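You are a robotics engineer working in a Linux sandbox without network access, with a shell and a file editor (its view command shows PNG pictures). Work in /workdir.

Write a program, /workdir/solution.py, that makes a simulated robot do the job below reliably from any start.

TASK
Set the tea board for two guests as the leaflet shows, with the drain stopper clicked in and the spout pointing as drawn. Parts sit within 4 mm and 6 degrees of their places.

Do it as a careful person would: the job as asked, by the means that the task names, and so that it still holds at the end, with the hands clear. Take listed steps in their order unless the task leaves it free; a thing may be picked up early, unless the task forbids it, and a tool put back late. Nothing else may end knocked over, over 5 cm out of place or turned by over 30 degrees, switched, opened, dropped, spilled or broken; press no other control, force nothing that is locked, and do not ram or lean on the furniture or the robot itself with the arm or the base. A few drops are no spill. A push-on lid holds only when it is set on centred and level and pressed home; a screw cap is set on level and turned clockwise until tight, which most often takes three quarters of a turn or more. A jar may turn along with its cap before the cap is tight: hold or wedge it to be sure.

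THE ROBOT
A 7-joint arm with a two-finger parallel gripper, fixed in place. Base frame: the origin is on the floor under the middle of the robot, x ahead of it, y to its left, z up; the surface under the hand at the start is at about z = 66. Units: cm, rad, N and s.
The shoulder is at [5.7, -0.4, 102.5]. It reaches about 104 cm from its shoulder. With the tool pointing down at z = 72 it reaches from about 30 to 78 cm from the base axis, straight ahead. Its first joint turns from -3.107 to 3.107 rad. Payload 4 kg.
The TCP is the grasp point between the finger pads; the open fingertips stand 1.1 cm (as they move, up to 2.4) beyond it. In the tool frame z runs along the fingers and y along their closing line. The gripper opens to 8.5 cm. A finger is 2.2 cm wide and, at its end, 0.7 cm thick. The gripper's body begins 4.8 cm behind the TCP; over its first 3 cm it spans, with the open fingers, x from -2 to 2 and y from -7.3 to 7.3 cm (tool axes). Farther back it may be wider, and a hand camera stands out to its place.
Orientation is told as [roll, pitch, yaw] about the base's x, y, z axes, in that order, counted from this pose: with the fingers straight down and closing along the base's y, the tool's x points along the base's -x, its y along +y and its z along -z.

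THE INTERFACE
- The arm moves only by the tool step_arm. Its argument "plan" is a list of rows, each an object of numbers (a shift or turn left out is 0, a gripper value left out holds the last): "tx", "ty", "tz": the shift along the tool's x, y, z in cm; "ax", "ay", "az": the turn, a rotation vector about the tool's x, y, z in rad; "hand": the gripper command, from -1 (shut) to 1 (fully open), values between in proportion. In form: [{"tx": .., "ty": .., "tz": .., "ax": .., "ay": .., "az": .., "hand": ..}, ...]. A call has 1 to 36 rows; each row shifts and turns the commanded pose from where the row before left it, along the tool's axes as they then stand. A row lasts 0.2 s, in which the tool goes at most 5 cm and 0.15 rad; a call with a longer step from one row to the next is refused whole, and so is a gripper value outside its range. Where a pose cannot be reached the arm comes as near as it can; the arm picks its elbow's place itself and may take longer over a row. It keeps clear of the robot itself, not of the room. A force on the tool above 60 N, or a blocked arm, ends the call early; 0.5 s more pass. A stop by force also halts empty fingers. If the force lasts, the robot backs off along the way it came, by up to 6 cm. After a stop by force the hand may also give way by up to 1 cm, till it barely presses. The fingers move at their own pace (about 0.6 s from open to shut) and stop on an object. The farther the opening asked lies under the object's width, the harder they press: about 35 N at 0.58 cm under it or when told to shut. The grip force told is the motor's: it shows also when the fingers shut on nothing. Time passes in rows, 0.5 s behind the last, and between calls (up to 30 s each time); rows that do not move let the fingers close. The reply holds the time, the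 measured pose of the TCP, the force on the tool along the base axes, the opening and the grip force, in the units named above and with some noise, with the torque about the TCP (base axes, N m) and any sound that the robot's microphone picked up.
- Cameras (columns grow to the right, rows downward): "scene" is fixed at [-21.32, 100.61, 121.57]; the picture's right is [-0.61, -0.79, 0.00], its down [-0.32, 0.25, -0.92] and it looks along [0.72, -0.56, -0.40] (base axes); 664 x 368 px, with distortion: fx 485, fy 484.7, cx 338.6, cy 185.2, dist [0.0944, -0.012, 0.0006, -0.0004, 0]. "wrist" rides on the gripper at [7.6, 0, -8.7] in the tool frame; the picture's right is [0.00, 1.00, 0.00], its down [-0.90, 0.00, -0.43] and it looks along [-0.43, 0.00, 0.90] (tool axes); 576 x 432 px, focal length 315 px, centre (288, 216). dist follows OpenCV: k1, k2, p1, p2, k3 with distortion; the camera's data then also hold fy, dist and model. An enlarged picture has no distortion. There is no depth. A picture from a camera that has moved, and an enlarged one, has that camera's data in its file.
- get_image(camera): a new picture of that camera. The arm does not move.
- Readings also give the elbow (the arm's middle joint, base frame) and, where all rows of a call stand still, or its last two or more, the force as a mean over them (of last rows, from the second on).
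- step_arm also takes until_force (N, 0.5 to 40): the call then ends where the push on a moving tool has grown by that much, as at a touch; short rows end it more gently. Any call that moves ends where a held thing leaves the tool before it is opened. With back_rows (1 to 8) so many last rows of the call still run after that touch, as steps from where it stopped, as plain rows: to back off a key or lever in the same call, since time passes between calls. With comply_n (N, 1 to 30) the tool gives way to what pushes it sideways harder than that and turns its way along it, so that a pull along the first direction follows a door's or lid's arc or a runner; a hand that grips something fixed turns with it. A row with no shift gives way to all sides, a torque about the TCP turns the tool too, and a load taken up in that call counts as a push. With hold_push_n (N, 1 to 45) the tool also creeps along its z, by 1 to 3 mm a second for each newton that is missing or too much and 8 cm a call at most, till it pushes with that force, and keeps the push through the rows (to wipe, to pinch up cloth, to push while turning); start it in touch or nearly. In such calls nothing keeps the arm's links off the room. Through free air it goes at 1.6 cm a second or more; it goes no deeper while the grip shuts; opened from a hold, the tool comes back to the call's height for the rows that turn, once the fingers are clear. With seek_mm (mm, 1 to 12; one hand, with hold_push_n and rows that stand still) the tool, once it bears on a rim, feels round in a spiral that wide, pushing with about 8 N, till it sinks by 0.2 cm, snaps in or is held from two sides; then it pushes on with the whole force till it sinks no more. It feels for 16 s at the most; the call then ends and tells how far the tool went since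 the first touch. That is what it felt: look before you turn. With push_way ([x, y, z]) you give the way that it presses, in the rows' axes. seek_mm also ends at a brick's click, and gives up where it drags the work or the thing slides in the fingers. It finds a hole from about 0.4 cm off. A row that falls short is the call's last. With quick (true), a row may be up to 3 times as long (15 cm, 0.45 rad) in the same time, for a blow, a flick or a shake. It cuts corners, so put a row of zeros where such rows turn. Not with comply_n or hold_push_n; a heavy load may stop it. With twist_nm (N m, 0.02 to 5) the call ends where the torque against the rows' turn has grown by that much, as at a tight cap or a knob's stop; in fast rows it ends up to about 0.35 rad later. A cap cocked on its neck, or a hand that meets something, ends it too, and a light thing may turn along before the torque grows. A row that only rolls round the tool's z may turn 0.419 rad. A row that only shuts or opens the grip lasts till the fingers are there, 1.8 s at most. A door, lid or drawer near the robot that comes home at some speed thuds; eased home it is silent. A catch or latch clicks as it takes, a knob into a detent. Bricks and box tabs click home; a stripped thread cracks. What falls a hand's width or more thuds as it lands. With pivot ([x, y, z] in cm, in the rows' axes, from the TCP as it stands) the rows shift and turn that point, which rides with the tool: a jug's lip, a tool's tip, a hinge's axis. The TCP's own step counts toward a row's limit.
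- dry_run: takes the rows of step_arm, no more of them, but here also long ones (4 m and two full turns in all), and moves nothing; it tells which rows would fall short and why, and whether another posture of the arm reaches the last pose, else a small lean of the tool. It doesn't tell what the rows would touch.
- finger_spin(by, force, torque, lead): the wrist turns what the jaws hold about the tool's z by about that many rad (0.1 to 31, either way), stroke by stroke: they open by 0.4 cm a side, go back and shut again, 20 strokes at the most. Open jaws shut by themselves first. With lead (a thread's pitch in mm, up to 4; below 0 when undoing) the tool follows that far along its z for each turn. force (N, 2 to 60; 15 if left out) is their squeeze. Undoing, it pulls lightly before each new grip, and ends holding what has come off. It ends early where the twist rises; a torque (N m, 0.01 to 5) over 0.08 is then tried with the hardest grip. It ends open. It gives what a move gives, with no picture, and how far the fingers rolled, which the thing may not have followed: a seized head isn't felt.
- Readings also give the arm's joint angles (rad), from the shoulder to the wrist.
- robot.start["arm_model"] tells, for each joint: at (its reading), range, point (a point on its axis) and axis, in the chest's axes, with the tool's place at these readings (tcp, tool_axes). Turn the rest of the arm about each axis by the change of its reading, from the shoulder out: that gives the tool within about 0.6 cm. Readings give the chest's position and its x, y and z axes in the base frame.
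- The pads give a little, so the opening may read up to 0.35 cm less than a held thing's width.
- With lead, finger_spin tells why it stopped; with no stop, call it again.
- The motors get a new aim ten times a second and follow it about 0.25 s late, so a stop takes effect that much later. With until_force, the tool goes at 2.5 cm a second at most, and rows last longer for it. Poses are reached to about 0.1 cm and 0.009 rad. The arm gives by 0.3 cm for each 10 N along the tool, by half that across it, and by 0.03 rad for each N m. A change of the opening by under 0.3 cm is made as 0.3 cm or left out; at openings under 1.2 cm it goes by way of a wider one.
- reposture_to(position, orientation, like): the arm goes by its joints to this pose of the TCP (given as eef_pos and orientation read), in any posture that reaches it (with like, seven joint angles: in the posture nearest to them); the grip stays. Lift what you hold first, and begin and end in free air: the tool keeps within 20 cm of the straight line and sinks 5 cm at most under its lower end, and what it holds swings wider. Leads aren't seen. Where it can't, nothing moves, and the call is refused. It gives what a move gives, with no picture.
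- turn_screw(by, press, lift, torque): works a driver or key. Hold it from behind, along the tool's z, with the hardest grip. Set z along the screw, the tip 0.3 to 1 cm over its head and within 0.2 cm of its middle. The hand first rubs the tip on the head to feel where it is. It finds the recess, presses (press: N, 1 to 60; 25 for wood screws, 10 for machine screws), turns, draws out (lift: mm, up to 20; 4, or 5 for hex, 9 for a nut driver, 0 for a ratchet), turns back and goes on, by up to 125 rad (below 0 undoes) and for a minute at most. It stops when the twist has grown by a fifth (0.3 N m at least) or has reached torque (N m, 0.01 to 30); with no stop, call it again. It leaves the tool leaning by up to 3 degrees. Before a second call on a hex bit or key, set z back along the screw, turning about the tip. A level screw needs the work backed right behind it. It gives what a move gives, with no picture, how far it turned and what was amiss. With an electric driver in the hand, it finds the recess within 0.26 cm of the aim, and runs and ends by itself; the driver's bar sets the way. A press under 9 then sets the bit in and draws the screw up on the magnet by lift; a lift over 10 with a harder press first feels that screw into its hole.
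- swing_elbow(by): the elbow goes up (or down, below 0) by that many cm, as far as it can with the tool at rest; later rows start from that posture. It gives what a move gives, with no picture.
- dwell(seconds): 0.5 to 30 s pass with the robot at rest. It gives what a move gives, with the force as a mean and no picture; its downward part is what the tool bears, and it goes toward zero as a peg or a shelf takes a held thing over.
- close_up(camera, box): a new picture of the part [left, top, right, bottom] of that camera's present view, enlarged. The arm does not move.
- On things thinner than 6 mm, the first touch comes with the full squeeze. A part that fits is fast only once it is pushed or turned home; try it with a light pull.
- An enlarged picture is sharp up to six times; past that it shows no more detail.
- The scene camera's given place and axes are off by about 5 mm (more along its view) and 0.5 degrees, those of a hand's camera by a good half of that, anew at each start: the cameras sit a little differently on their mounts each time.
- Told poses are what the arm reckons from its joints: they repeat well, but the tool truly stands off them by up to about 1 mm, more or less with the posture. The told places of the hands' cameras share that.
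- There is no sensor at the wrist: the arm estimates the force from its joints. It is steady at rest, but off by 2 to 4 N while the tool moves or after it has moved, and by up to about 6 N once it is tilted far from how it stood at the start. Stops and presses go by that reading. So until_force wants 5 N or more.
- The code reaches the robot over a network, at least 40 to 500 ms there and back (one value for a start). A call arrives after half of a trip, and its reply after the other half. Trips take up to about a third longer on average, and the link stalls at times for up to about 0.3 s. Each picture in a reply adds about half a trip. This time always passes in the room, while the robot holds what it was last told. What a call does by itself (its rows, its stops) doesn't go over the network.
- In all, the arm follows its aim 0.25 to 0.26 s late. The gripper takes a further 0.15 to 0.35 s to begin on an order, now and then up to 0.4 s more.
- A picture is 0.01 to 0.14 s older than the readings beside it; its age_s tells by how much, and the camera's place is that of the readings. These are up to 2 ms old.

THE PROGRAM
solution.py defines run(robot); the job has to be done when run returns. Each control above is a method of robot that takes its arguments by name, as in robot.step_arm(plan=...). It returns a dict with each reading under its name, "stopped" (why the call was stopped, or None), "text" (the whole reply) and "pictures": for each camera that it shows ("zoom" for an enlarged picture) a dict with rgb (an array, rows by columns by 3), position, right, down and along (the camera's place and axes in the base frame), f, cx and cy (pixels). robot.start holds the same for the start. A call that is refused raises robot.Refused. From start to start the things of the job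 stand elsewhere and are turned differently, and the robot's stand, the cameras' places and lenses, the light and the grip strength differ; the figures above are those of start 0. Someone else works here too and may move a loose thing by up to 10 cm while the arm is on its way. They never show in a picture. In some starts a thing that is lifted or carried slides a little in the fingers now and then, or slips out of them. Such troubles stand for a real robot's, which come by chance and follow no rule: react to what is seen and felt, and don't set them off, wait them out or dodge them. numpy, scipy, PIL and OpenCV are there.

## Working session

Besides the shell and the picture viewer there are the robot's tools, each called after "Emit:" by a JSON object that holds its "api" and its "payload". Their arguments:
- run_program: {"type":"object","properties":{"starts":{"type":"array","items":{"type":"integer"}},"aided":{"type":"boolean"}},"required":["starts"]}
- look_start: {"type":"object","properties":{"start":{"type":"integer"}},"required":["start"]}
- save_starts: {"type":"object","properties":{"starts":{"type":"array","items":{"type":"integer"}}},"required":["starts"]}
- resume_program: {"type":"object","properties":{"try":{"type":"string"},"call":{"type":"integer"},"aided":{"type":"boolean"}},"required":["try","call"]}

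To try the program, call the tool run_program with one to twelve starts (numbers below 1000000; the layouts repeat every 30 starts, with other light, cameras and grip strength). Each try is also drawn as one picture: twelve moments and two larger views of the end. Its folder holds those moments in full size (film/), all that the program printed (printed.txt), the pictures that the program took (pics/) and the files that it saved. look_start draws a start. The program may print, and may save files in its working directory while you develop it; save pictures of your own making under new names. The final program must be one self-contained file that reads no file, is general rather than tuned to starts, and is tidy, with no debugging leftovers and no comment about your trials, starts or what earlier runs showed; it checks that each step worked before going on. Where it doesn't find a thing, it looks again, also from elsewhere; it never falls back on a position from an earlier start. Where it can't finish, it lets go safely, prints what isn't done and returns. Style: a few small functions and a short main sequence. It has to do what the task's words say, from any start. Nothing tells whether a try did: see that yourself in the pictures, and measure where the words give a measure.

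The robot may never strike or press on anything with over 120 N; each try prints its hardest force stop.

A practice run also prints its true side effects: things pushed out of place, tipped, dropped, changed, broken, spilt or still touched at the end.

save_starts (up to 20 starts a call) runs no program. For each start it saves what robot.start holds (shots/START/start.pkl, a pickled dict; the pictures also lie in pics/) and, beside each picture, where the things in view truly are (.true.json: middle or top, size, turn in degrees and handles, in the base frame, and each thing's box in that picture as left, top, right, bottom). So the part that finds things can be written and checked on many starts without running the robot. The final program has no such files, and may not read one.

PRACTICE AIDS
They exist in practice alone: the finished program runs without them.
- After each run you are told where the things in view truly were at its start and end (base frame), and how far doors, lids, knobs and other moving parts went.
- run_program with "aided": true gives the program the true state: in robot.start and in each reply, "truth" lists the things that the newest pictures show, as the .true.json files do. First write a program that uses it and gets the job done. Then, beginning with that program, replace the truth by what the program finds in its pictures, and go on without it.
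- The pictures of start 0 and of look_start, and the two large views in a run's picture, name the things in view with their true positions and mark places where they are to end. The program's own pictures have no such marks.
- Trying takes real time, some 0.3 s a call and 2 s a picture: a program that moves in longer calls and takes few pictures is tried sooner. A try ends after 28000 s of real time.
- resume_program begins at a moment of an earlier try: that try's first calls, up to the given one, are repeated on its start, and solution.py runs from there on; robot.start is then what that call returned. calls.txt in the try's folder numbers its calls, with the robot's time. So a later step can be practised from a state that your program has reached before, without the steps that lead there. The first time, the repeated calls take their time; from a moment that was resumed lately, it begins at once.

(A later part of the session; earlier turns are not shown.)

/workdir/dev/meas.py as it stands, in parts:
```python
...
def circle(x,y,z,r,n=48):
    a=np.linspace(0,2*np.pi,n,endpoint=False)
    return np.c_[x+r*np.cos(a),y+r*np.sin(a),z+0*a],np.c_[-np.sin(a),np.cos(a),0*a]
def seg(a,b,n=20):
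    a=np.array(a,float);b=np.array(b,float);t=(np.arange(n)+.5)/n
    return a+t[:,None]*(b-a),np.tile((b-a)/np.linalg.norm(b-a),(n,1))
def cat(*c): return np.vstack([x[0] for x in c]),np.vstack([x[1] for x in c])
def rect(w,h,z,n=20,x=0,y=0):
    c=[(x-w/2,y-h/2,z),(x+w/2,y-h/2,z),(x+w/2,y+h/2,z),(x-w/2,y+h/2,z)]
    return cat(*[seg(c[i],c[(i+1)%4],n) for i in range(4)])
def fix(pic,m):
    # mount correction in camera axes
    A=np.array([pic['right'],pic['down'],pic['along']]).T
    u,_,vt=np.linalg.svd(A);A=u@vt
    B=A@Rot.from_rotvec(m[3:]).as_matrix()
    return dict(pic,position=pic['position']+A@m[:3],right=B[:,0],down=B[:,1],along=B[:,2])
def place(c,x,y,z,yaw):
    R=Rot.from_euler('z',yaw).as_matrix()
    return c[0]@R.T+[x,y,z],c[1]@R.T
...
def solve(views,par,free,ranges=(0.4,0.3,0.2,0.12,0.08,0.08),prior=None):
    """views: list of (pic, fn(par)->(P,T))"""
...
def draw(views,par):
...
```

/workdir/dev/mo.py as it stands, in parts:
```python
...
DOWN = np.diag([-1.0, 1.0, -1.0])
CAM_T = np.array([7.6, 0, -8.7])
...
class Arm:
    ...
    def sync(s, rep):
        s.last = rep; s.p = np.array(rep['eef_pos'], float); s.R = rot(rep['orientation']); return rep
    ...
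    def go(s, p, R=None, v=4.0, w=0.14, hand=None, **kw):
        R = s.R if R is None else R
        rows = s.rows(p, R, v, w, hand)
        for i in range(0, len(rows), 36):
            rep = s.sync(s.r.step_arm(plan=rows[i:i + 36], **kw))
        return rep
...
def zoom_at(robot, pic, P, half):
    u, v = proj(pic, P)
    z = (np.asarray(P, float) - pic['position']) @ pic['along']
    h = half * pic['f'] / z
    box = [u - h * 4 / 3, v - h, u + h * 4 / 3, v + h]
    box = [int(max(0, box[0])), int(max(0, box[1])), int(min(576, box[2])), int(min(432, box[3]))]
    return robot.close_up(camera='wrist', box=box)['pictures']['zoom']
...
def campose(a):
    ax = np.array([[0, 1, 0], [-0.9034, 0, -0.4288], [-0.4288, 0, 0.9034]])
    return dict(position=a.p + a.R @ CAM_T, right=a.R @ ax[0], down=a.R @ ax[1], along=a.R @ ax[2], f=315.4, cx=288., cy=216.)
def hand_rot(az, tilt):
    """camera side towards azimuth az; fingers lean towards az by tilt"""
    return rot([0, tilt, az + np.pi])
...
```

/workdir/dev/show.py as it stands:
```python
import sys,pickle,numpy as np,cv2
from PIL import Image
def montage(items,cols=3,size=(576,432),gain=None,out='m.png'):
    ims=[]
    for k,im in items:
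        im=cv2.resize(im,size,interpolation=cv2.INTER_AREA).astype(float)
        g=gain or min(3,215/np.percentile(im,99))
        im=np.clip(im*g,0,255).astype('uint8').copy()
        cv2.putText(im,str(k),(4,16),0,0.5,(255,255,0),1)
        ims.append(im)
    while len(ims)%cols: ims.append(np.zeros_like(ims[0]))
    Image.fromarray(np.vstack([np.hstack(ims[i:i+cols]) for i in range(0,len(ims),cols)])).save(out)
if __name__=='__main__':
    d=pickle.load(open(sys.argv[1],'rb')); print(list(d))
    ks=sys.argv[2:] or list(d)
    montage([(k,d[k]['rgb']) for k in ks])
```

View /workdir/m.png

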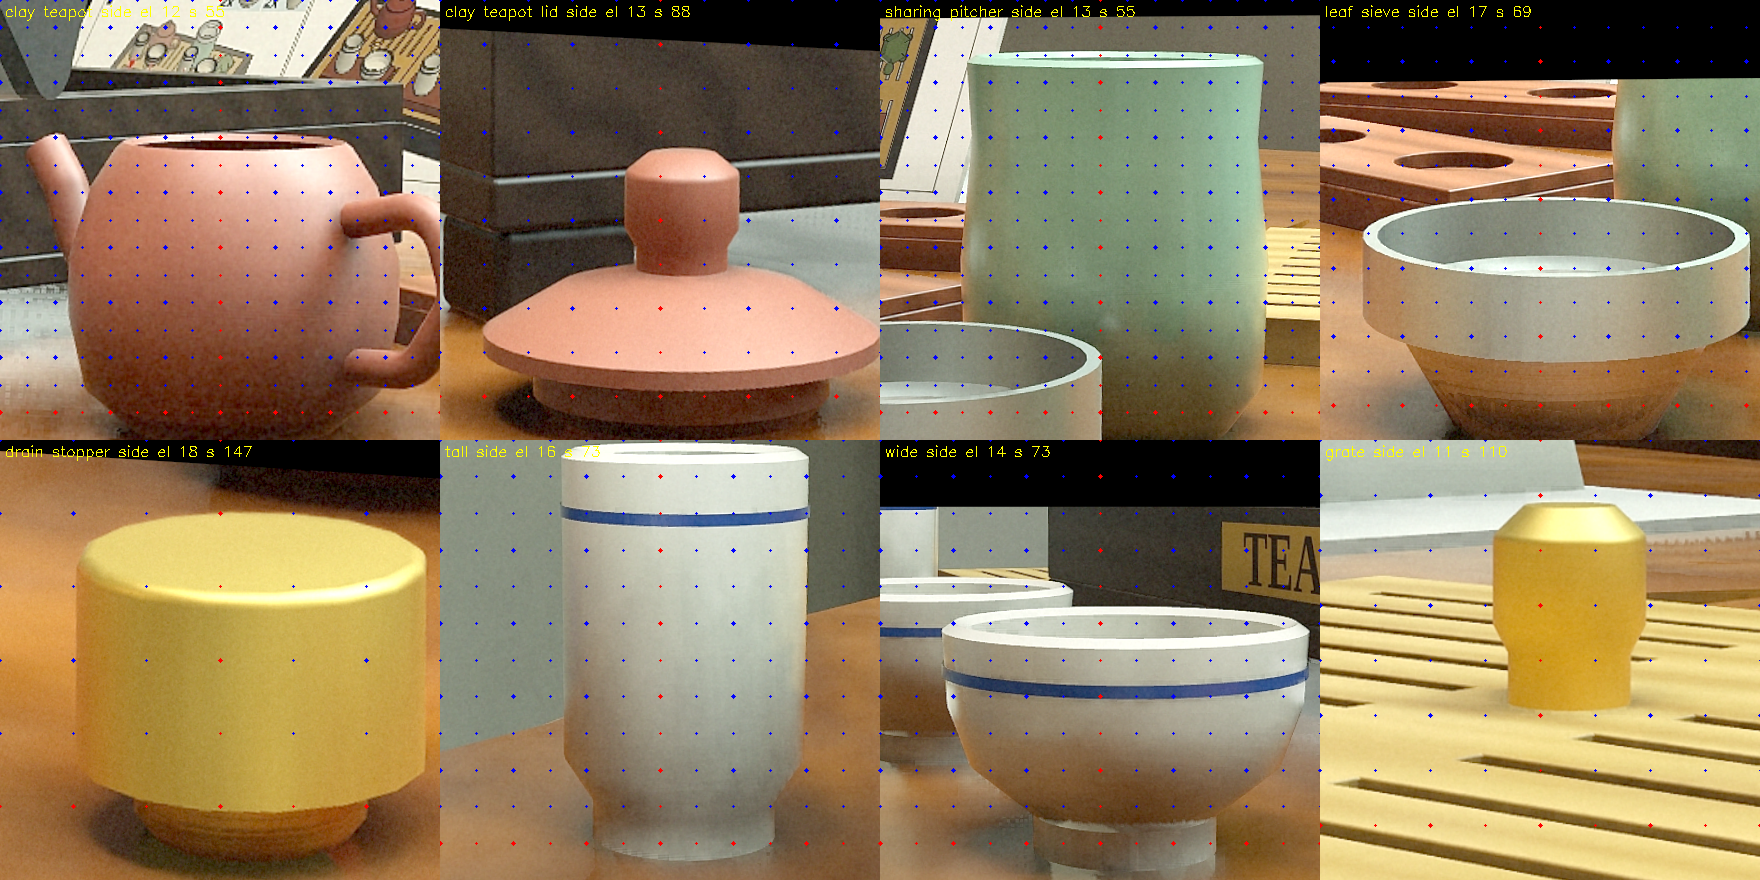

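```bash
cd /workdir; cat > dev/m_board2.py <<'E'
from meas import *
d=pickle.load(open('runs/008_start0/views.pkl','rb')); d6=pickle.load(open('runs/006_start0/views.pkl','rb')); e=pickle.load(open('runs/007_start0/views.pkl','rb'))
par={'m%d'%i:0. for i in range(6)}
par.update(dx=7.5,dy=3,dz=2.6,r1=0.8,r2=1.5,iw=29.2,ih=19.2,lw=27.6,lh=17.6,lz=4.6,rb=1.0,fz=2.0)
for k in range(4):
    for j in 'xyza': par['%s%d'%(j,k)]=0.
def mk(k,full):
    def B(p):
        c=[rect(32,22,5.5,60),circle(p['dx'],p['dy'],p['dz'],p['r1'])]
        if full: c+=[rect(p['iw'],p['ih'],5.5,60),rect(p['lw'],p['lh'],p['lz'],60),seg((p['rb']/2,-8,p['lz']),(p['rb']/2,8,p['lz'])),seg((-p['rb']/2,-8,p['lz']),(-p['rb']/2,8,p['lz'])),circle(p['dx'],p['dy'],p['dz'],p['r2'])]
        return place(cat(*c),60.5+p['x%d'%k],42+p['y%d'%k],66+p['z%d'%k],-np.pi/2+p['a%d'%k])
    return B
V=lambda f:[(d[n],mk(int(n[1]),f)) for n in d if n[0]=='b' and n[1].isdigit()]
M=['m%d'%i for i in range(6)]
par=solve(V(0),par,M,(0.7,0.5,0.3,0.2,0.15))
par=solve(V(1),par,M+'dx dy dz r1 r2 iw ih lw lh lz rb'.split(),(0.2,0.15,0.1,0.1))
pickle.dump(par,open('par.pkl','wb'))
par2=solve(V(1),par,['%s%d'%(j,k) for k in range(4) for j in 'xyza']+'dx dy dz r1 r2 iw ih lw lh lz rb'.split(),(0.15,0.1,0.1,0.06))
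out=[]
def one(name,pics,fn,init,free,rg=(0.3,0.2,0.12,0.08,0.05,0.05)):
    p=dict(par,**init); print(name,end=' ')
    p=solve([(x,fn) for x in pics],p,free,rg); out.extend(draw([(pics[0],fn)],p)); return p
def G(p):
    c=[rect(p['w'],p['h'],p['t'],30)]
    for i in range(-4,5):
        for s in (-1,1):
            for q in (-1,1): c.append(seg((i*p['pitch']+q*p['sw']/2,s*1.7,p['t']),(i*p['pitch']+q*p['sw']/2,s*7.8,p['t']),6))
            c.append(seg((i*p['pitch']-.1,s*p['y0'],p['t']),(i*p['pitch']+.1,s*p['y0'],p['t']),1));c.append(seg((i*p['pitch']-.1,s*p['y1'],p['t']),(i*p['pitch']+.1,s*p['y1'],p['t']),1))
    return place(cat(*c),p['x'],p['y'],66,p['a'])
one('grate',[d['grate top']],G,dict(x=77.9,y=-2.7,a=np.radians(-169),w=14.5,h=19,t=0.9,pitch=1.4,sw=0.35,y0=1.35,y1=8.1),'x y a w h pitch sw y0 y1'.split(),(0.25,0.2,0.12,0.08,0.05))
one('grate',[e['grate']],G,dict(x=58.3,y=70.4,a=np.radians(176),w=14.5,h=19,t=0.9,pitch=1.4,sw=0.35,y0=1.35,y1=8.1),'x y a w h pitch sw y0 y1'.split(),(0.25,0.2,0.12,0.08,0.05))
C=lambda p:place(cat(rect(p['w'],p['h'],1.3),circle(p['d'],0,1.3,p['r']),circle(-p['d'],0,1.3,p['r2'])),p['x'],p['y'],66,p['a'])
one('coaster',[e['coaster']],C,dict(x=67.6,y=16.1,a=np.radians(-103),w=11,h=5.4,d=2.7,r=1.4,r2=1.4),'x y a w h d r r2'.split())
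for n,x,y,cs in [('tall aroma cup',41.4,47.5,[(5.1,1.67),(5.2,1.5),(5.2,1.35)]),('wide tasting cup',41.3,40,[(2.95,2.5),(3.1,2.35),(3.1,2.18)]),('clay teapot',57.8,17.4,[(5,2.05),(5,1.9),(2.8,3.0)]),('clay teapot lid',49.8,21.4,[(.68,2.25),(2.6,.65)]),('sharing pitcher',63.2,4,[(6.5,2.68),(6.6,2.55),(6.6,2.4)]),('leaf sieve',55.3,3.7,[(2.7,2.82),(2.7,2.62)]),('drain stopper',49.1,9.4,[(1.85,1.19)])]:
    F=lambda p:cat(*[circle(p['x'],p['y'],66+z,p['r%d'%i]) for i,(z,r) in enumerate(cs)])
    p0=dict(x=x,y=y,**{'r%d'%i:r for i,(z,r) in enumerate(cs)})
    q=solve([(d6[n+' top'],F)],dict(par,**p0),['x','y'],(0.3,0.2,0.1))
    one(n,[d6[n+' top']],F,dict(p0,x=q['x'],y=q['y']),list(p0),(0.07,0.05,0.05))
montage(out,5,(384,288),1)
pic=fix(d6['clay tortoise top'],np.array([par[m] for m in M])); ps=fix(d6['clay tortoise side'],np.array([par[m] for m in M]))
def ray(q,u,v): r=q['along']+q['right']*(u-q['cx'])/q['f']+q['down']*(v-q['cy'])/q['f'];return r/np.linalg.norm(r)
def loc(P,c,a): return (Rot.from_euler('z',-a,degrees=True).apply(P-[*c,66])).round(2)
def onz(q,u,v,z): r=ray(q,u,v); return q['position']+r*(66+z-q['position'][2])/r[2]
print('tortoise')
for nm,z,pts in [('outer',1.3,[(279,134),(379,186),(373,322),(269,385),(171,314),(177,181)]),('mid',2.1,[(278,161),(346,210),(343,304),(269,346),(202,297),(206,202)]),('top',2.5,[(275,218),(302,236),(300,272),(272,290),(246,271),(248,234)]),('head',1.3,[(286,38),(247,80),(319,82)]),('feet',.6,[(196,142),(167,172),(361,148),(391,180),(160,326),(190,354),(383,334),(355,362)])]:
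    print(nm,[tuple(map(float,loc(onz(pic,u,v,z),(57.6,-3.5),-92)[:2])) for u,v in pts])
pic=fix(d6['clay teapot top'],np.array([par[m] for m in M]))
print('pot',[tuple(map(float,loc(onz(pic,u,v,z),(57.8,17.4),-85)[:2])) for u,v,z in [(111,226,2.7),(130,214,3.3),(130,236,3.3),(188,210,3.6),(188,230,3.6),(380,193,2.8),(382,219,2.8),(471,200,4.8),(458,187,4.9),(460,213,4.9)]])
E
python3 dev/m_board2.py
```

```text
med 0.0388 {'m0': 0.2803, 'm1': -0.1352, 'm2': -0.2781, 'm3': -0.0016, 'm4': 0.0004, 'm5': -0.0023}
med 0.0244 {'m0': 0.2686, 'm1': -0.0333, 'm2': -0.2955, 'm3': 0.0012, 'm4': 0.0006, 'm5': -0.0031, 'dx': 7.439, 'dy': 2.954, 'dz': 2.591, 'r1': 0.8, 'r2': 1.504, 'iw': 29.285, 'ih': 19.302, 'lw': 27.77, 'lh': 17.796, 'lz': 4.37, 'rb': 1.283}
med 0.0086 {'x0': -0.018, 'y0': 0.094, 'z0': 0.188, 'a0': -0.0, 'x1': -0.042, 'y1': 0.152, 'z1': 0.228, 'a1': -0.001, 'x2': -0.135, 'y2': 0.056, 'z2': 0.104, 'a2': -0.001, 'x3': -0.073, 'y3': 0.034, 'z3': 0.201, 'a3': -0.0, 'dx': 7.49, 'dy': 2.989, 'dz': 2.624, 'r1': 0.809, 'r2': 1.493, 'iw': 29.312, 'ih': 19.266, 'lw': 27.689, 'lh': 17.682, 'lz': 4.496, 'rb': 1.001}
grate med 0.0025 {'x': 77.974, 'y': -2.647, 'a': -2.959, 'w': 14.66, 'h': 19.216, 'pitch': 1.417, 'sw': 0.368, 'y0': 1.315, 'y1': 8.202}
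grate med 0.0034 {'x': 58.265, 'y': 70.553, 'a': 3.07, 'w': 14.686, 'h': 19.245, 'pitch': 1.419, 'sw': 0.356, 'y0': 1.323, 'y1': 8.198}
coaster med 0.0055 {'x': 67.576, 'y': 16.133, 'a': -1.802, 'w': 11.071, 'h': 5.406, 'd': 2.715, 'r': 1.434, 'r2': 1.427}
med 0.0213 {'x': 41.34, 'y': 47.575}
tall aroma cup med 0.0091 {'x': 41.339, 'y': 47.567, 'r0': 1.657, 'r1': 1.49, 'r2': 1.339}
med 0.0216 {'x': 41.167, 'y': 40.046}
wide tasting cup med 0.0015 {'x': 41.145, 'y': 40.059, 'r0': 2.532, 'r1': 2.372, 'r2': 2.207}
med 0.0106 {'x': 57.722, 'y': 17.507}
clay teapot med 0.0015 {'x': 57.721, 'y': 17.503, 'r0': 2.054, 'r1': 1.912, 'r2': 3.053}
med 0.0186 {'x': 49.72, 'y': 21.458}
clay teapot lid med 0.0028 {'x': 49.719, 'y': 21.449, 'r0': 2.291, 'r1': 0.66}
med 0.0359 {'x': 63.236, 'y': 4.172}
sharing pitcher med 0.0111 {'x': 63.248, 'y': 4.167, 'r0': 2.675, 'r1': 2.511, 'r2': 2.394}
med 0.0049 {'x': 55.222, 'y': 3.737}
leaf sieve med 0.0021 {'x': 55.223, 'y': 3.737, 'r0': 2.829, 'r1': 2.619}
med 0.0097 {'x': 48.998, 'y': 9.452}
drain stopper med 0.0049 {'x': 49.002, 'y': 9.454, 'r0': 1.192}
tortoise
outer [(-0.05, -1.46), (-1.77, -0.66), (-1.77, 1.63), (-0.07, 2.76), (1.63, 1.64), (1.63, -0.6)]
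mid [(-0.06, -0.97), (-1.2, -0.23), (-1.22, 1.3), (-0.05, 2.04), (1.08, 1.29), (1.08, -0.26)]
top [(-0.06, -0.05), (-0.5, 0.22), (-0.5, 0.8), (-0.06, 1.11), (0.37, 0.82), (0.36, 0.23)]
head [(-0.1, -3.08), (0.53, -2.34), (-0.68, -2.36)]
feet [(1.39, -1.3), (1.87, -0.76), (-1.47, -1.32), (-2.01, -0.79), (1.87, 1.91), (1.33, 2.37), (-1.99, 1.88), (-1.53, 2.38)]
pot [(5.34, -0.16), (4.58, -0.48), (4.64, 0.2), (2.74, -0.45), (2.79, 0.16), (-3.25, -0.49), (-3.24, 0.33), (-5.61, -0.03), (-5.25, -0.43), (-5.24, 0.32)]
```

View /workdir/m.png

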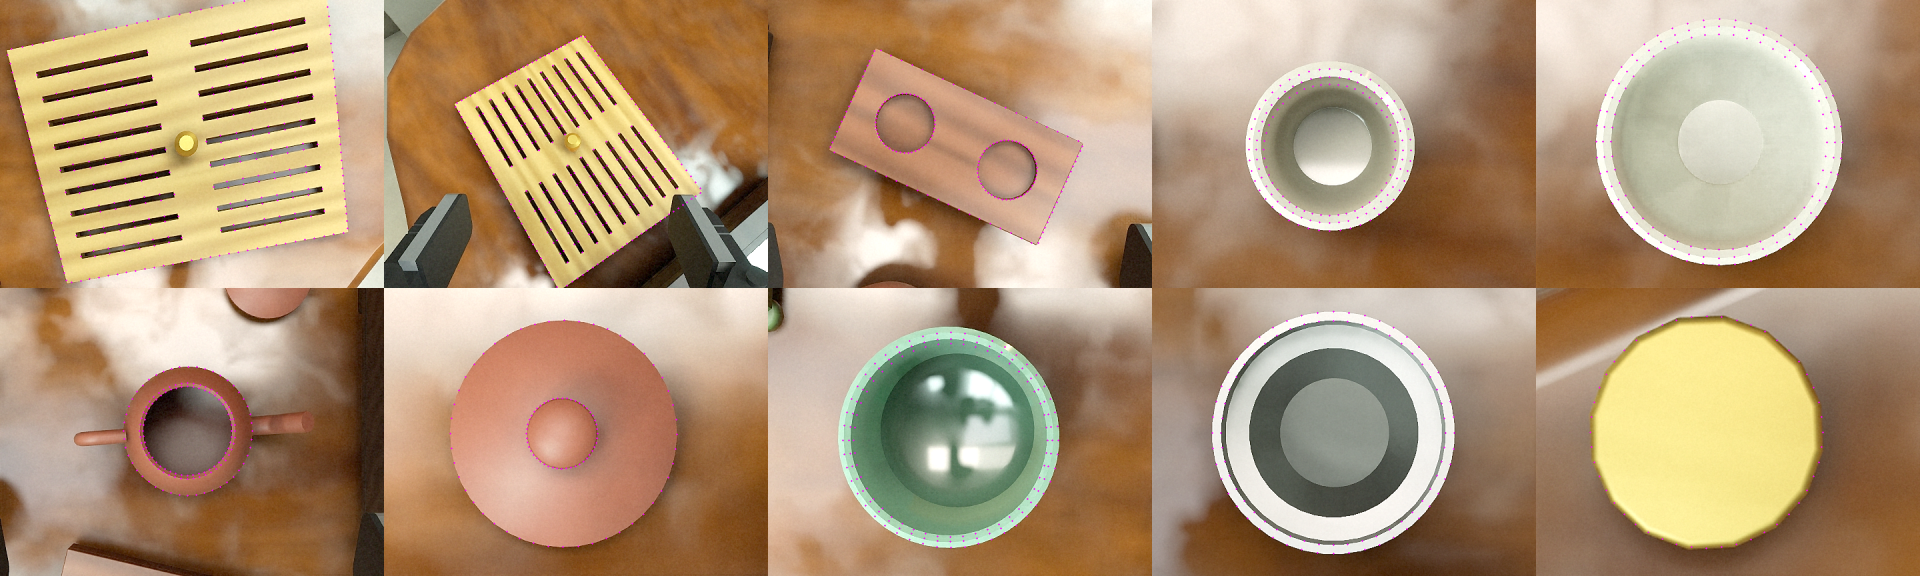

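```bash
cd /workdir; cat dev/mo.py > solution.py; cat >> solution.py <<'E'
import pickle,time
def st(n,rep): print(n,rep['eef_pos'],rep['orientation'],rep['joint angles'],rep['stopped'],rep['clock'],round(time.time()%1000))
def goto(a,cam,az,tilt,first=False,like=None):
    R=hand_rot(az,tilt); p=np.array(cam)-R@CAM_T
    if first:
        o=Rot.from_matrix(R@DOWN).as_euler('xyz')
        rep=a.sync(a.r.reposture_to(position=[float(x) for x in p],orientation=[float(x) for x in o],like=[az,0.4,0,1.6,0,0.8,0]))
    else: rep=a.go(p,R)
    if np.linalg.norm(a.p-p)>0.5: st('OFF %s'%p,rep)
def run(robot):
    a=Arm(robot); out={}
    def snap(k):
        rep=robot.get_image(camera='wrist'); out[k]=dict(rep['pictures']['wrist'],truth=rep['truth'],p=a.p,R=a.R); return rep['truth']
    T={t['name']:t for t in robot.start['truth']}; out['truth']=robot.start['truth']
    for k,(az,r,z,t) in enumerate([(65,43,108,.3),(30,43,108,.3),(-5,43,108,.3),(-12,73,108,.3),(12,73,108,.3),(36,73,108,.3),(60,73,108,.3),(45,58,124,.6),(10,58,124,.6)]):
        az=np.radians(az); goto(a,[6+r*np.cos(az),r*np.sin(az),z],az,t,k==0)
        for x in snap('s%d'%k): T[x['name']]=x
    b=np.array(T['draining tea board']['centre']); az0=np.arctan2(b[1],b[0]-6)
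    if 'leaflet' in T:
        l=T['leaflet']; out['leaflet']=l
        goto(a,[b[0],b[1],106],0.2,0.9)
        P=np.array(l['centre'])+Rot.from_euler('z',l['yaw'],degrees=True).apply([13.6,-7,-8.3])
        try: out['plan']=zoom_at(robot,campose(a),P,5)
        except Exception as e: print(e)
    for k,da in enumerate((-1.7,0,1.7)):
        az=az0+da; u=np.array([np.cos(az),np.sin(az),0])
        goto(a,b-5*np.array([np.cos(az0),np.sin(az0),0])+u*5+[0,0,36],az,0.15)
        snap('c%d'%k)
    print(out.get('leaflet'))
    pickle.dump(out,open('views.pkl','wb'))
E
```

```text
(no output)
```

Emit:
{"api": "run_program", "payload": {"starts": [0,1,2,3,4,5,6,7,8,9], "aided": true}}

```text
start 0: the program ran to its end; ended at 57 s after 26 calls; force stops 0; side effects: none; picture: runs/009_start0/film.png
truly, at the start (base frame, cm): draining tea board middle [60.5, 42.0, 68.7], turned -90.0 degrees; bamboo grate middle [58.3, 70.4, 67.4], turned 176.0 degrees; twin coaster middle [67.6, 16.1, 66.6], turned -103.0 degrees; tall aroma cup middle [41.4, 47.5, 68.6], turned -140.0 degrees; wide tasting cup middle [41.3, 40.0, 67.5], turned 54.0 degrees; bamboo grate middle [77.9, -2.7, 67.4], turned -169.0 degrees; twin coaster middle [79.2, 20.4, 66.6], turned 100.0 degrees; tall aroma cup middle [45.1, 61.7, 68.6], turned 37.0 degrees; wide tasting cup middle [41.9, 32.2, 67.5], turned 97.0 degrees; clay teapot middle [57.8, 17.4, 68.5], turned -85.0 degrees; clay teapot lid middle [49.8, 21.4, 67.4], turned -82.0 degrees; sharing pitcher middle [63.2, 4.0, 69.3], turned -95.0 degrees; leaf sieve middle [55.3, 3.7, 67.3], turned -95.0 degrees; clay tortoise middle [57.6, -3.5, 67.3], turned -92.0 degrees; drain stopper middle [49.1, 9.4, 66.9],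 turned -76.0 degrees
truly, at the end (base frame, cm): draining tea board middle [60.5, 42.0, 68.7], turned -90.0 degrees; bamboo grate middle [58.3, 70.4, 67.4], turned 176.0 degrees; twin coaster middle [67.6, 16.1, 66.6], turned -103.0 degrees; tall aroma cup middle [41.4, 47.5, 68.6], turned -140.0 degrees; wide tasting cup middle [41.3, 40.0, 67.5], turned 54.0 degrees; bamboo grate middle [77.9, -2.7, 67.4], turned -169.0 degrees; twin coaster middle [79.2, 20.4, 66.6], turned 100.0 degrees; tall aroma cup middle [45.1, 61.7, 68.6], turned 37.0 degrees; wide tasting cup middle [41.9, 32.2, 67.5], turned 97.0 degrees; clay teapot middle [57.8, 17.4, 68.5], turned -85.0 degrees; clay teapot lid middle [49.8, 21.4, 67.4], turned -82.0 degrees; sharing pitcher middle [63.2, 4.0, 69.3], turned -95.0 degrees; leaf sieve middle [55.3, 3.7, 67.3], turned -95.0 degrees; clay tortoise middle [57.6, -3.5, 67.3], turned -92.0 degrees; drain stopper middle [49.1, 9.4, 66.9], turned -76.0 degrees; leaflet middle [94.8, 40.9, 79.3], turned -90.0 degrees
{'name': 'leaflet', 'centre': [94.8, 40.9, 79.3], 'size': [42.0, 19.3, 26.5], 'yaw': -90.0, 'tilt': 0, 'foot_top_z': [66.0, 92.5]}

start 1: the program ran to its end; ended at 44 s after 26 calls; force stops 0; side effects: none; picture: runs/009_start1/film.png
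truly, at the start (base frame, cm): draining tea board middle [55.5, 37.0, 68.7], turned -90.0 degrees; bamboo grate middle [52.3, 69.7, 67.4], turned 49.0 degrees; twin coaster middle [60.6, 10.3, 66.6], turned -90.0 degrees; tall aroma cup middle [38.9, 50.7, 68.6], turned -78.0 degrees; wide tasting cup middle [38.6, 33.8, 67.5], turned -89.0 degrees; bamboo grate middle [76.4, -8.0, 67.4], turned -92.0 degrees; twin coaster middle [74.5, 18.3, 66.6], turned -94.0 degrees; tall aroma cup middle [38.5, 43.8, 68.6], turned -79.0 degrees; wide tasting cup middle [39.6, 24.2, 67.5], turned -5.0 degrees; clay teapot middle [51.5, 12.1, 68.5], turned -90.0 degrees; clay teapot lid middle [44.1, 9.0, 67.4], turned -90.0 degrees; sharing pitcher middle [60.9, 0.3, 69.3], turned -93.0 degrees; leaf sieve middle [48.6, -2.2, 67.3], turned 56.0 degrees; clay tortoise middle [58.2, -10.1, 67.3], turned 0.0 degrees; drain stopper middle [39.5, 16.9, 66.9], turned 88.0 degrees
truly, at the end (base frame, cm): draining tea board middle [55.5, 37.0, 68.7], turned -90.0 degrees; bamboo grate middle [52.3, 69.7, 67.4], turned 49.0 degrees; twin coaster middle [60.6, 10.3, 66.6], turned -90.0 degrees; tall aroma cup middle [38.9, 50.7, 68.6], turned -78.0 degrees; wide tasting cup middle [38.6, 33.8, 67.5], turned -89.0 degrees; bamboo grate middle [76.4, -8.0, 67.4], turned -92.0 degrees; twin coaster middle [74.5, 18.3, 66.6], turned -94.0 degrees; tall aroma cup middle [38.5, 43.8, 68.6], turned -79.0 degrees; wide tasting cup middle [39.6, 24.2, 67.5], turned -5.0 degrees; clay teapot middle [51.5, 12.1, 68.5], turned -90.0 degrees; clay teapot lid middle [44.1, 9.0, 67.4], turned -90.0 degrees; sharing pitcher middle [60.9, 0.3, 69.3], turned -93.0 degrees; leaf sieve middle [48.6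, -2.2, 67.3], turned 56.0 degrees; clay tortoise middle [58.2, -10.1, 67.3], turned 0.0 degrees; drain stopper middle [39.5, 16.9, 66.9], turned 88.0 degrees; leaflet middle [85.6, 48.5, 79.3], turned -81.0 degrees
{'name': 'leaflet', 'centre': [85.6, 48.5, 79.3], 'size': [42.0, 19.3, 26.5], 'yaw': -81.0, 'tilt': 0, 'foot_top_z': [66.0, 92.5]}

start 2: the program ran to its end; ended at 45 s after 26 calls; force stops 0; side effects: none; picture: runs/009_start2/film.png
truly, at the start (base frame, cm): draining tea board middle [55.5, 32.0, 68.7], turned -90.0 degrees; bamboo grate middle [54.5, 61.3, 67.4], turned -53.0 degrees; twin coaster middle [59.8, 8.3, 66.6], turned -93.0 degrees; tall aroma cup middle [40.7, 21.4, 68.6], turned -55.0 degrees; wide tasting cup middle [39.6, 28.5, 67.5], turned 160.0 degrees; bamboo grate middle [74.6, -14.8, 67.4], turned -94.0 degrees; twin coaster middle [73.9, 6.7, 66.6], turned -178.0 degrees; tall aroma cup middle [39.3, 37.5, 68.6], turned 78.0 degrees; wide tasting cup middle [38.9, 13.7, 67.5], turned 132.0 degrees; clay teapot middle [50.9, 8.3, 68.5], turned -82.0 degrees; clay teapot lid middle [42.1, 4.1, 67.4], turned -123.0 degrees; sharing pitcher middle [55.2, -3.8, 69.3], turned -84.0 degrees; leaf sieve middle [45.7, -4.7, 67.3], turned -165.0 degrees; clay tortoise middle [54.2, -13.5, 67.3], turned -92.0 degrees; drain stopper middle [62.1, -0.2, 66.9], turned 84.0 degrees
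truly, at the end (base frame, cm): draining tea board middle [55.5, 32.0, 68.7], turned -90.0 degrees; bamboo grate middle [54.5, 61.3, 67.4], turned -53.0 degrees; twin coaster middle [59.8, 8.3, 66.6], turned -93.0 degrees; tall aroma cup middle [40.7, 21.4, 68.6], turned -55.0 degrees; wide tasting cup middle [39.6, 28.5, 67.5], turned 160.0 degrees; bamboo grate middle [74.6, -14.8, 67.4], turned -94.0 degrees; twin coaster middle [73.9, 6.7, 66.6], turned -178.0 degrees; tall aroma cup middle [39.3, 37.5, 68.6], turned 78.0 degrees; wide tasting cup middle [38.9, 13.7, 67.5], turned 132.0 degrees; clay teapot middle [50.9, 8.3, 68.5], turned -82.0 degrees; clay teapot lid middle [42.1, 4.1, 67.4], turned -123.0 degrees; sharing pitcher middle [55.2, -3.8, 69.3], turned -84.0 degrees; leaf sieve middle [45.7, -4.7, 67.3], turned -165.0 degrees; clay tortoise middle [54.2, -13.5, 67.3], turned -92.0 degrees; drain stopper middle [62.1, -0.2, 66.9], turned 84.0 degrees; leaflet middle [87.4, 41.8, 79.3], turned -82.0 degrees
{'name': 'leaflet', 'centre': [87.4, 41.8, 79.3], 'size': [42.0, 19.3, 26.5], 'yaw': -82.0, 'tilt': 0, 'foot_top_z': [66.0, 92.5]}

start 3: the program ran to its end; ended at 43 s after 26 calls; force stops 0; side effects: none; picture: runs/009_start3/film.png
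truly, at the start (base frame, cm): draining tea board middle [55.5, 37.0, 68.7], turned -90.0 degrees; bamboo grate middle [52.5, 68.9, 67.4], turned -100.0 degrees; twin coaster middle [61.1, 13.7, 66.6], turned -87.0 degrees; tall aroma cup middle [38.9, 52.9, 68.6], turned -117.0 degrees; wide tasting cup middle [39.2, 35.4, 67.5], turned -3.0 degrees; bamboo grate middle [74.0, -8.5, 67.4], turned -90.0 degrees; twin coaster middle [73.4, 14.1, 66.6], turned -9.0 degrees; tall aroma cup middle [37.6, 42.6, 68.6], turned -53.0 degrees; wide tasting cup middle [39.9, 24.4, 67.5], turned -101.0 degrees; clay teapot middle [52.3, 11.6, 68.5], turned -89.0 degrees; clay teapot lid middle [67.9, 3.3, 67.4], turned -143.0 degrees; sharing pitcher middle [59.3, -0.4, 69.3], turned -87.0 degrees; leaf sieve middle [48.4, 0.6, 67.3], turned 22.0 degrees; clay tortoise middle [75.6, 2.4, 67.3], turned -81.0 degrees; drain stopper middle [42.3, 16.5, 66.9], turned -149.0 degrees
truly, at the end (base frame, cm): draining tea board middle [55.5, 37.0, 68.7], turned -90.0 degrees; bamboo grate middle [52.5, 68.9, 67.4], turned -100.0 degrees; twin coaster middle [61.1, 13.7, 66.6], turned -87.0 degrees; tall aroma cup middle [38.9, 52.9, 68.6], turned -117.0 degrees; wide tasting cup middle [39.2, 35.4, 67.5], turned -3.0 degrees; bamboo grate middle [74.0, -8.5, 67.4], turned -90.0 degrees; twin coaster middle [73.4, 14.1, 66.6], turned -9.0 degrees; tall aroma cup middle [37.6, 42.6, 68.6], turned -53.0 degrees; wide tasting cup middle [39.9, 24.4, 67.5], turned -101.0 degrees; clay teapot middle [52.3, 11.6, 68.5], turned -89.0 degrees; clay teapot lid middle [67.9, 3.3, 67.4], turned -143.0 degrees; sharing pitcher middle [59.3, -0.4, 69.3], turned -87.0 degrees; leaf sieve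 middle [48.4, 0.6, 67.3], turned 22.0 degrees; clay tortoise middle [75.6, 2.4, 67.3], turned -81.0 degrees; drain stopper middle [42.3, 16.5, 66.9], turned -149.0 degrees; leaflet middle [86.2, 45.0, 79.3], turned -83.0 degrees
{'name': 'leaflet', 'centre': [86.2, 45.0, 79.3], 'size': [42.0, 19.3, 26.5], 'yaw': -83.0, 'tilt': 0, 'foot_top_z': [66.0, 92.5]}

start 4: the program ran to its end; ended at 38 s after 26 calls; force stops 0; side effects: none; picture: runs/009_start4/film.png
truly, at the start (base frame, cm): draining tea board middle [55.5, 42.0, 68.7], turned -90.0 degrees; bamboo grate middle [63.2, 70.9, 67.4], turned -163.0 degrees; twin coaster middle [61.2, 16.9, 66.6], turned -81.0 degrees; tall aroma cup middle [40.5, 61.7, 68.6], turned 166.0 degrees; wide tasting cup middle [74.8, 44.5, 67.5], turned 165.0 degrees; bamboo grate middle [74.9, -1.9, 67.4], turned -78.0 degrees; twin coaster middle [71.9, 18.0, 66.6], turned -51.0 degrees; tall aroma cup middle [38.0, 41.8, 68.6], turned -55.0 degrees; wide tasting cup middle [38.4, 30.0, 67.5], turned 172.0 degrees; clay teapot middle [51.5, 16.7, 68.5], turned -85.0 degrees; clay teapot lid middle [42.4, 18.1, 67.4], turned -93.0 degrees; sharing pitcher middle [59.3, 6.5, 69.3], turned -90.0 degrees; leaf sieve middle [50.8, 6.3, 67.3], turned -84.0 degrees; clay tortoise middle [57.9, -2.4, 67.3], turned -51.0 degrees; drain stopper middle [43.5, 8.3, 66.9], turned -35.0 degrees
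truly, at the end (base frame, cm): draining tea board middle [55.5, 42.0, 68.7], turned -90.0 degrees; bamboo grate middle [63.2, 70.9, 67.4], turned -163.0 degrees; twin coaster middle [61.2, 16.9, 66.6], turned -81.0 degrees; tall aroma cup middle [40.5, 61.7, 68.6], turned 166.0 degrees; wide tasting cup middle [74.8, 44.5, 67.5], turned 165.0 degrees; bamboo grate middle [74.9, -1.9, 67.4], turned -78.0 degrees; twin coaster middle [71.9, 18.0, 66.6], turned -51.0 degrees; tall aroma cup middle [38.0, 41.8, 68.6], turned -55.0 degrees; wide tasting cup middle [38.4, 30.0, 67.5], turned 172.0 degrees; clay teapot middle [51.5, 16.7, 68.5], turned -85.0 degrees; clay teapot lid middle [42.4, 18.1, 67.4], turned -93.0 degrees; sharing pitcher middle [59.3, 6.5, 69.3], turned -90.0 degrees; leaf sieve middle [50.8, 6.3, 67.3], turned -84.0 degrees; clay tortoise middle [57.9, -2.4, 67.3], turned -51.0 degrees; drain stopper middle [43.5, 8.3, 66.9], turned -35.0 degrees; leaflet middle [91.4, 48.8, 79.3], turned -87.0 degrees
{'name': 'leaflet', 'centre': [91.4, 48.8, 79.3], 'size': [42.0, 19.3, 26.5], 'yaw': -87.0, 'tilt': 0, 'foot_top_z': [66.0, 92.5]}

start 5: the program ran to its end; ended at 44 s after 26 calls; force stops 0; side effects: none; picture: runs/009_start5/film.png
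truly, at the start (base frame, cm): draining tea board middle [55.5, 27.0, 68.7], turned -90.0 degrees; bamboo grate middle [56.0, 55.1, 67.4], turned -81.0 degrees; twin coaster middle [60.5, 2.5, 66.6], turned -90.0 degrees; tall aroma cup middle [41.5, 57.0, 68.6], turned -14.0 degrees; wide tasting cup middle [37.4, 26.4, 67.5], turned 149.0 degrees; bamboo grate middle [77.0, -14.6, 67.4], turned 58.0 degrees; twin coaster middle [74.1, 3.3, 66.6], turned 12.0 degrees; tall aroma cup middle [40.5, 40.0, 68.6], turned -91.0 degrees; wide tasting cup middle [36.7, 18.3, 67.5], turned -89.0 degrees; clay teapot middle [49.7, 2.4, 68.5], turned -81.0 degrees; clay teapot lid middle [41.7, 4.0, 67.4], turned -10.0 degrees; sharing pitcher middle [59.0, -8.0, 69.3], turned -91.0 degrees; leaf sieve middle [45.4, -8.3, 67.3], turned -2.0 degrees; clay tortoise middle [53.4, -15.2, 67.3], turned -86.0 degrees; drain stopper middle [40.5, 9.6, 66.9], turned 102.0 degrees
truly, at the end (base frame, cm): draining tea board middle [55.5, 27.0, 68.7], turned -90.0 degrees; bamboo grate middle [56.0, 55.1, 67.4], turned -81.0 degrees; twin coaster middle [60.5, 2.5, 66.6], turned -90.0 degrees; tall aroma cup middle [41.5, 57.0, 68.6], turned -14.0 degrees; wide tasting cup middle [37.4, 26.4, 67.5], turned 149.0 degrees; bamboo grate middle [77.0, -14.6, 67.4], turned 58.0 degrees; twin coaster middle [74.1, 3.3, 66.6], turned 12.0 degrees; tall aroma cup middle [40.5, 40.0, 68.6], turned -91.0 degrees; wide tasting cup middle [36.7, 18.3, 67.5], turned -89.0 degrees; clay teapot middle [49.7, 2.4, 68.5], turned -81.0 degrees; clay teapot lid middle [41.7, 4.0, 67.4], turned -10.0 degrees; sharing pitcher middle [59.0, -8.0, 69.3], turned -91.0 degrees; leaf sieve middle [45.4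, -8.3, 67.3], turned -2.0 degrees; clay tortoise middle [53.4, -15.2, 67.3], turned -86.0 degrees; drain stopper middle [40.5, 9.6, 66.9], turned 102.0 degrees; leaflet middle [82.0, 36.8, 79.3], turned -89.0 degrees
{'name': 'leaflet', 'centre': [82.0, 36.8, 79.3], 'size': [42.0, 19.3, 26.5], 'yaw': -89.0, 'tilt': 0, 'foot_top_z': [66.0, 92.5]}

start 6: the program ran to its end; ended at 41 s after 26 calls; force stops 0; side effects: none; picture: runs/009_start6/film.png
truly, at the start (base frame, cm): draining tea board middle [60.5, 42.0, 68.7], turned -90.0 degrees; bamboo grate middle [59.7, 76.5, 67.4], turned 119.0 degrees; twin coaster middle [63.7, 16.6, 66.6], turned -92.0 degrees; tall aroma cup middle [43.6, 58.2, 68.6], turned -148.0 degrees; wide tasting cup middle [41.7, 39.3, 67.5], turned 137.0 degrees; bamboo grate middle [80.6, 1.4, 67.5], turned 1.0 degrees; twin coaster middle [81.4, 20.5, 66.6], turned 163.0 degrees; tall aroma cup middle [44.2, 46.8, 68.6], turned -116.0 degrees; wide tasting cup middle [42.4, 29.1, 67.5], turned -71.0 degrees; clay teapot middle [54.6, 18.0, 68.5], turned -87.0 degrees; clay teapot lid middle [47.1, 21.2, 67.4], turned -79.0 degrees; sharing pitcher middle [67.8, -4.1, 69.3], turned -169.0 degrees; leaf sieve middle [61.5, 5.0, 67.3], turned 57.0 degrees; clay tortoise middle [59.4, -4.2, 67.3], turned -37.0 degrees; drain stopper middle [47.8, 6.3, 66.9], turned -62.0 degrees
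truly, at the end (base frame, cm): draining tea board middle [60.5, 42.0, 68.7], turned -90.0 degrees; bamboo grate middle [59.7, 76.5, 67.4], turned 119.0 degrees; twin coaster middle [63.7, 16.6, 66.6], turned -92.0 degrees; tall aroma cup middle [43.6, 58.2, 68.6], turned -148.0 degrees; wide tasting cup middle [41.7, 39.3, 67.5], turned 137.0 degrees; bamboo grate middle [80.6, 1.4, 67.5], turned 1.0 degrees; twin coaster middle [81.4, 20.5, 66.6], turned 163.0 degrees; tall aroma cup middle [44.2, 46.8, 68.6], turned -116.0 degrees; wide tasting cup middle [42.4, 29.1, 67.5], turned -71.0 degrees; clay teapot middle [54.6, 18.0, 68.5], turned -87.0 degrees; clay teapot lid middle [47.1, 21.2, 67.4], turned -79.0 degrees; sharing pitcher middle [67.8, -4.1, 69.3], turned -169.0 degrees; leaf sieve middle [61.5, 5.0, 67.3], turned 57.0 degrees; clay tortoise middle [59.4, -4.2, 67.3], turned -37.0 degrees; drain stopper middle [47.8, 6.3, 66.9], turned -62.0 degrees; leaflet middle [88.9, 51.7, 79.3], turned -86.0 degrees
{'name': 'leaflet', 'centre': [88.9, 51.7, 79.3], 'size': [42.0, 19.3, 26.5], 'yaw': -86.0, 'tilt': 0, 'foot_top_z': [66.0, 92.5]}

start 7: the program ran to its end; ended at 50 s after 26 calls; force stops 0; side effects: none; picture: runs/009_start7/film.png
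truly, at the start (base frame, cm): draining tea board middle [55.5, 42.0, 68.7], turned -90.0 degrees; bamboo grate middle [61.1, 73.1, 67.4], turned 105.0 degrees; twin coaster middle [61.6, 17.4, 66.6], turned -96.0 degrees; tall aroma cup middle [40.5, 55.7, 68.6], turned 161.0 degrees; wide tasting cup middle [39.5, 43.3, 67.5], turned -70.0 degrees; bamboo grate middle [73.8, -2.8, 67.4], turned -92.0 degrees; twin coaster middle [75.1, 24.5, 66.6], turned 154.0 degrees; tall aroma cup middle [42.0, 72.2, 68.6], turned 62.0 degrees; wide tasting cup middle [37.5, 27.6, 67.5], turned -76.0 degrees; clay teapot middle [52.5, 15.7, 68.5], turned -98.0 degrees; clay teapot lid middle [70.8, 35.6, 67.4], turned 150.0 degrees; sharing pitcher middle [74.4, 12.8, 69.3], turned 12.0 degrees; leaf sieve middle [50.0, 5.5, 67.3], turned -90.0 degrees; clay tortoise middle [55.2, -2.2, 67.3], turned 15.0 degrees; drain stopper middle [42.6, 14.6, 66.9], turned 154.0 degrees
truly, at the end (base frame, cm): draining tea board middle [55.5, 42.0, 68.7], turned -90.0 degrees; bamboo grate middle [61.1, 73.1, 67.4], turned 105.0 degrees; twin coaster middle [61.6, 17.4, 66.6], turned -96.0 degrees; tall aroma cup middle [40.5, 55.7, 68.6], turned 161.0 degrees; wide tasting cup middle [39.5, 43.3, 67.5], turned -70.0 degrees; bamboo grate middle [73.8, -2.8, 67.4], turned -92.0 degrees; twin coaster middle [75.1, 24.5, 66.6], turned 154.0 degrees; tall aroma cup middle [42.0, 72.2, 68.6], turned 62.0 degrees; wide tasting cup middle [37.5, 27.6, 67.5], turned -76.0 degrees; clay teapot middle [52.5, 15.7, 68.5], turned -98.0 degrees; clay teapot lid middle [70.8, 35.6, 67.4], turned 150.0 degrees; sharing pitcher middle [74.4, 12.8, 69.3], turned 12.0 degrees; leaf sieve middle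 [50.0, 5.5, 67.3], turned -90.0 degrees; clay tortoise middle [55.2, -2.2, 67.3], turned 15.0 degrees; drain stopper middle [42.6, 14.6, 66.9], turned 154.0 degrees; leaflet middle [88.9, 54.1, 79.3], turned -79.0 degrees
{'name': 'leaflet', 'centre': [88.9, 54.1, 79.3], 'size': [42.0, 19.3, 26.5], 'yaw': -79.0, 'tilt': 0, 'foot_top_z': [66.0, 92.5]}

start 8: the program ran to its end; ended at 52 s after 26 calls; force stops 0; side effects: none; picture: runs/009_start8/film.png
truly, at the start (base frame, cm): draining tea board middle [60.5, 37.0, 68.7], turned -90.0 degrees; bamboo grate middle [57.5, 67.0, 67.4], turned 152.0 degrees; twin coaster middle [87.9, 10.8, 66.6], turned 45.0 degrees; tall aroma cup middle [41.9, 48.0, 68.6], turned -102.0 degrees; wide tasting cup middle [45.0, 18.4, 67.5], turned 84.0 degrees; bamboo grate middle [82.8, -6.5, 67.4], turned -91.0 degrees; twin coaster middle [74.7, 10.4, 66.6], turned -103.0 degrees; tall aroma cup middle [41.5, 39.8, 68.6], turned -180.0 degrees; wide tasting cup middle [43.6, 32.7, 67.5], turned -57.0 degrees; clay teapot middle [63.0, 11.2, 68.5], turned 7.0 degrees; clay teapot lid middle [52.7, 16.0, 67.4], turned -107.0 degrees; sharing pitcher middle [61.3, 0.4, 69.3], turned -82.0 degrees; leaf sieve middle [53.7, 0.1, 67.3], turned -90.0 degrees; clay tortoise middle [64.9, -7.9, 67.3], turned -122.0 degrees; drain stopper middle [61.6, 17.8, 66.9], turned -160.0 degrees
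truly, at the end (base frame, cm): draining tea board middle [60.5, 37.0, 68.7], turned -90.0 degrees; bamboo grate middle [57.5, 67.0, 67.4], turned 152.0 degrees; twin coaster middle [87.9, 10.8, 66.6], turned 45.0 degrees; tall aroma cup middle [41.9, 48.0, 68.6], turned -102.0 degrees; wide tasting cup middle [45.0, 18.4, 67.5], turned 84.0 degrees; bamboo grate middle [82.8, -6.5, 67.4], turned -91.0 degrees; twin coaster middle [74.7, 10.4, 66.6], turned -103.0 degrees; tall aroma cup middle [41.5, 39.8, 68.6], turned -180.0 degrees; wide tasting cup middle [43.6, 32.7, 67.5], turned -57.0 degrees; clay teapot middle [63.0, 11.2, 68.5], turned 7.0 degrees; clay teapot lid middle [52.7, 16.0, 67.4], turned -107.0 degrees; sharing pitcher middle [61.3, 0.4, 69.3], turned -82.0 degrees; leaf sieve middle [53.7, 0.1, 67.3], turned -90.0 degrees; clay tortoise middle [64.9, -7.9, 67.3], turned -122.0 degrees; drain stopper middle [61.6, 17.8, 66.9], turned -160.0 degrees; leaflet middle [90.9, 42.5, 79.3], turned -78.0 degrees
{'name': 'leaflet', 'centre': [90.9, 42.5, 79.3], 'size': [42.0, 19.3, 26.5], 'yaw': -78.0, 'tilt': 0, 'foot_top_z': [66.0, 92.5]}

start 9: the program ran to its end; ended at 44 s after 26 calls; force stops 0; side effects: none; picture: runs/009_start9/film.png
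truly, at the start (base frame, cm): draining tea board middle [60.3, 39.9, 68.7], turned 90.0 degrees; bamboo grate middle [59.1, 67.6, 67.4], turned 88.0 degrees; twin coaster middle [61.7, 14.3, 66.6], turned -89.0 degrees; tall aroma cup middle [37.6, 49.9, 68.6], turned 133.0 degrees; wide tasting cup middle [36.0, 32.4, 67.5], turned 3.0 degrees; bamboo grate middle [75.6, -8.1, 67.4], turned 1.0 degrees; twin coaster middle [69.0, 12.5, 66.6], turned -90.0 degrees; tall aroma cup middle [45.6, 46.2, 68.6], turned -102.0 degrees; wide tasting cup middle [40.6, 24.0, 67.5], turned 175.0 degrees; clay teapot middle [51.5, 11.4, 68.5], turned -103.0 degrees; clay teapot lid middle [39.9, 16.5, 67.4], turned -105.0 degrees; sharing pitcher middle [51.6, -7.5, 69.3], turned -53.0 degrees; leaf sieve middle [50.4, 0.8, 67.3], turned -90.0 degrees; clay tortoise middle [61.4, -6.4, 67.3], turned -7.0 degrees; drain stopper middle [75.4, 20.8, 66.9], turned -22.0 degrees
truly, at the end (base frame, cm): draining tea board middle [60.3, 39.9, 68.7], turned 90.0 degrees; bamboo grate middle [59.1, 67.6, 67.4], turned 88.0 degrees; twin coaster middle [61.7, 14.3, 66.6], turned -89.0 degrees; tall aroma cup middle [37.6, 49.9, 68.6], turned 133.0 degrees; wide tasting cup middle [36.0, 32.4, 67.5], turned 3.0 degrees; bamboo grate middle [75.6, -8.1, 67.4], turned 1.0 degrees; twin coaster middle [69.0, 12.5, 66.6], turned -90.0 degrees; tall aroma cup middle [45.6, 46.2, 68.6], turned -102.0 degrees; wide tasting cup middle [40.6, 24.0, 67.5], turned 175.0 degrees; clay teapot middle [51.5, 11.4, 68.5], turned -103.0 degrees; clay teapot lid middle [39.9, 16.5, 67.4], turned -105.0 degrees; sharing pitcher middle [51.6, -7.5, 69.3], turned -53.0 degrees; leaf sieve middle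 [50.4, 0.8, 67.3], turned -90.0 degrees; clay tortoise middle [61.4, -6.4, 67.3], turned -7.0 degrees; drain stopper middle [75.4, 20.8, 66.9], turned -22.0 degrees; leaflet middle [90.9, 41.6, 79.3], turned -88.0 degrees
{'name': 'leaflet', 'centre': [90.9, 41.6, 79.3], 'size': [42.0, 19.3, 26.5], 'yaw': -88.0, 'tilt': 0, 'foot_top_z': [66.0, 92.5]}
```

```bash
cd /workdir; python3 - <<'E'
import pickle,sys
sys.path.insert(0,'dev')
from show import montage
D=[pickle.load(open(f'runs/009_start{s}/views.pkl','rb')) for s in range(10)]
montage([(s,d['plan']['rgb']) for s,d in enumerate(D)],5,(320,240),out='m1.png')
montage([(k,D[6][k]['rgb']) for k in ['s%d'%i for i in range(9)]+['c0','c1','c2']],4,(480,360),1)
E
```

```text
(no output)
```

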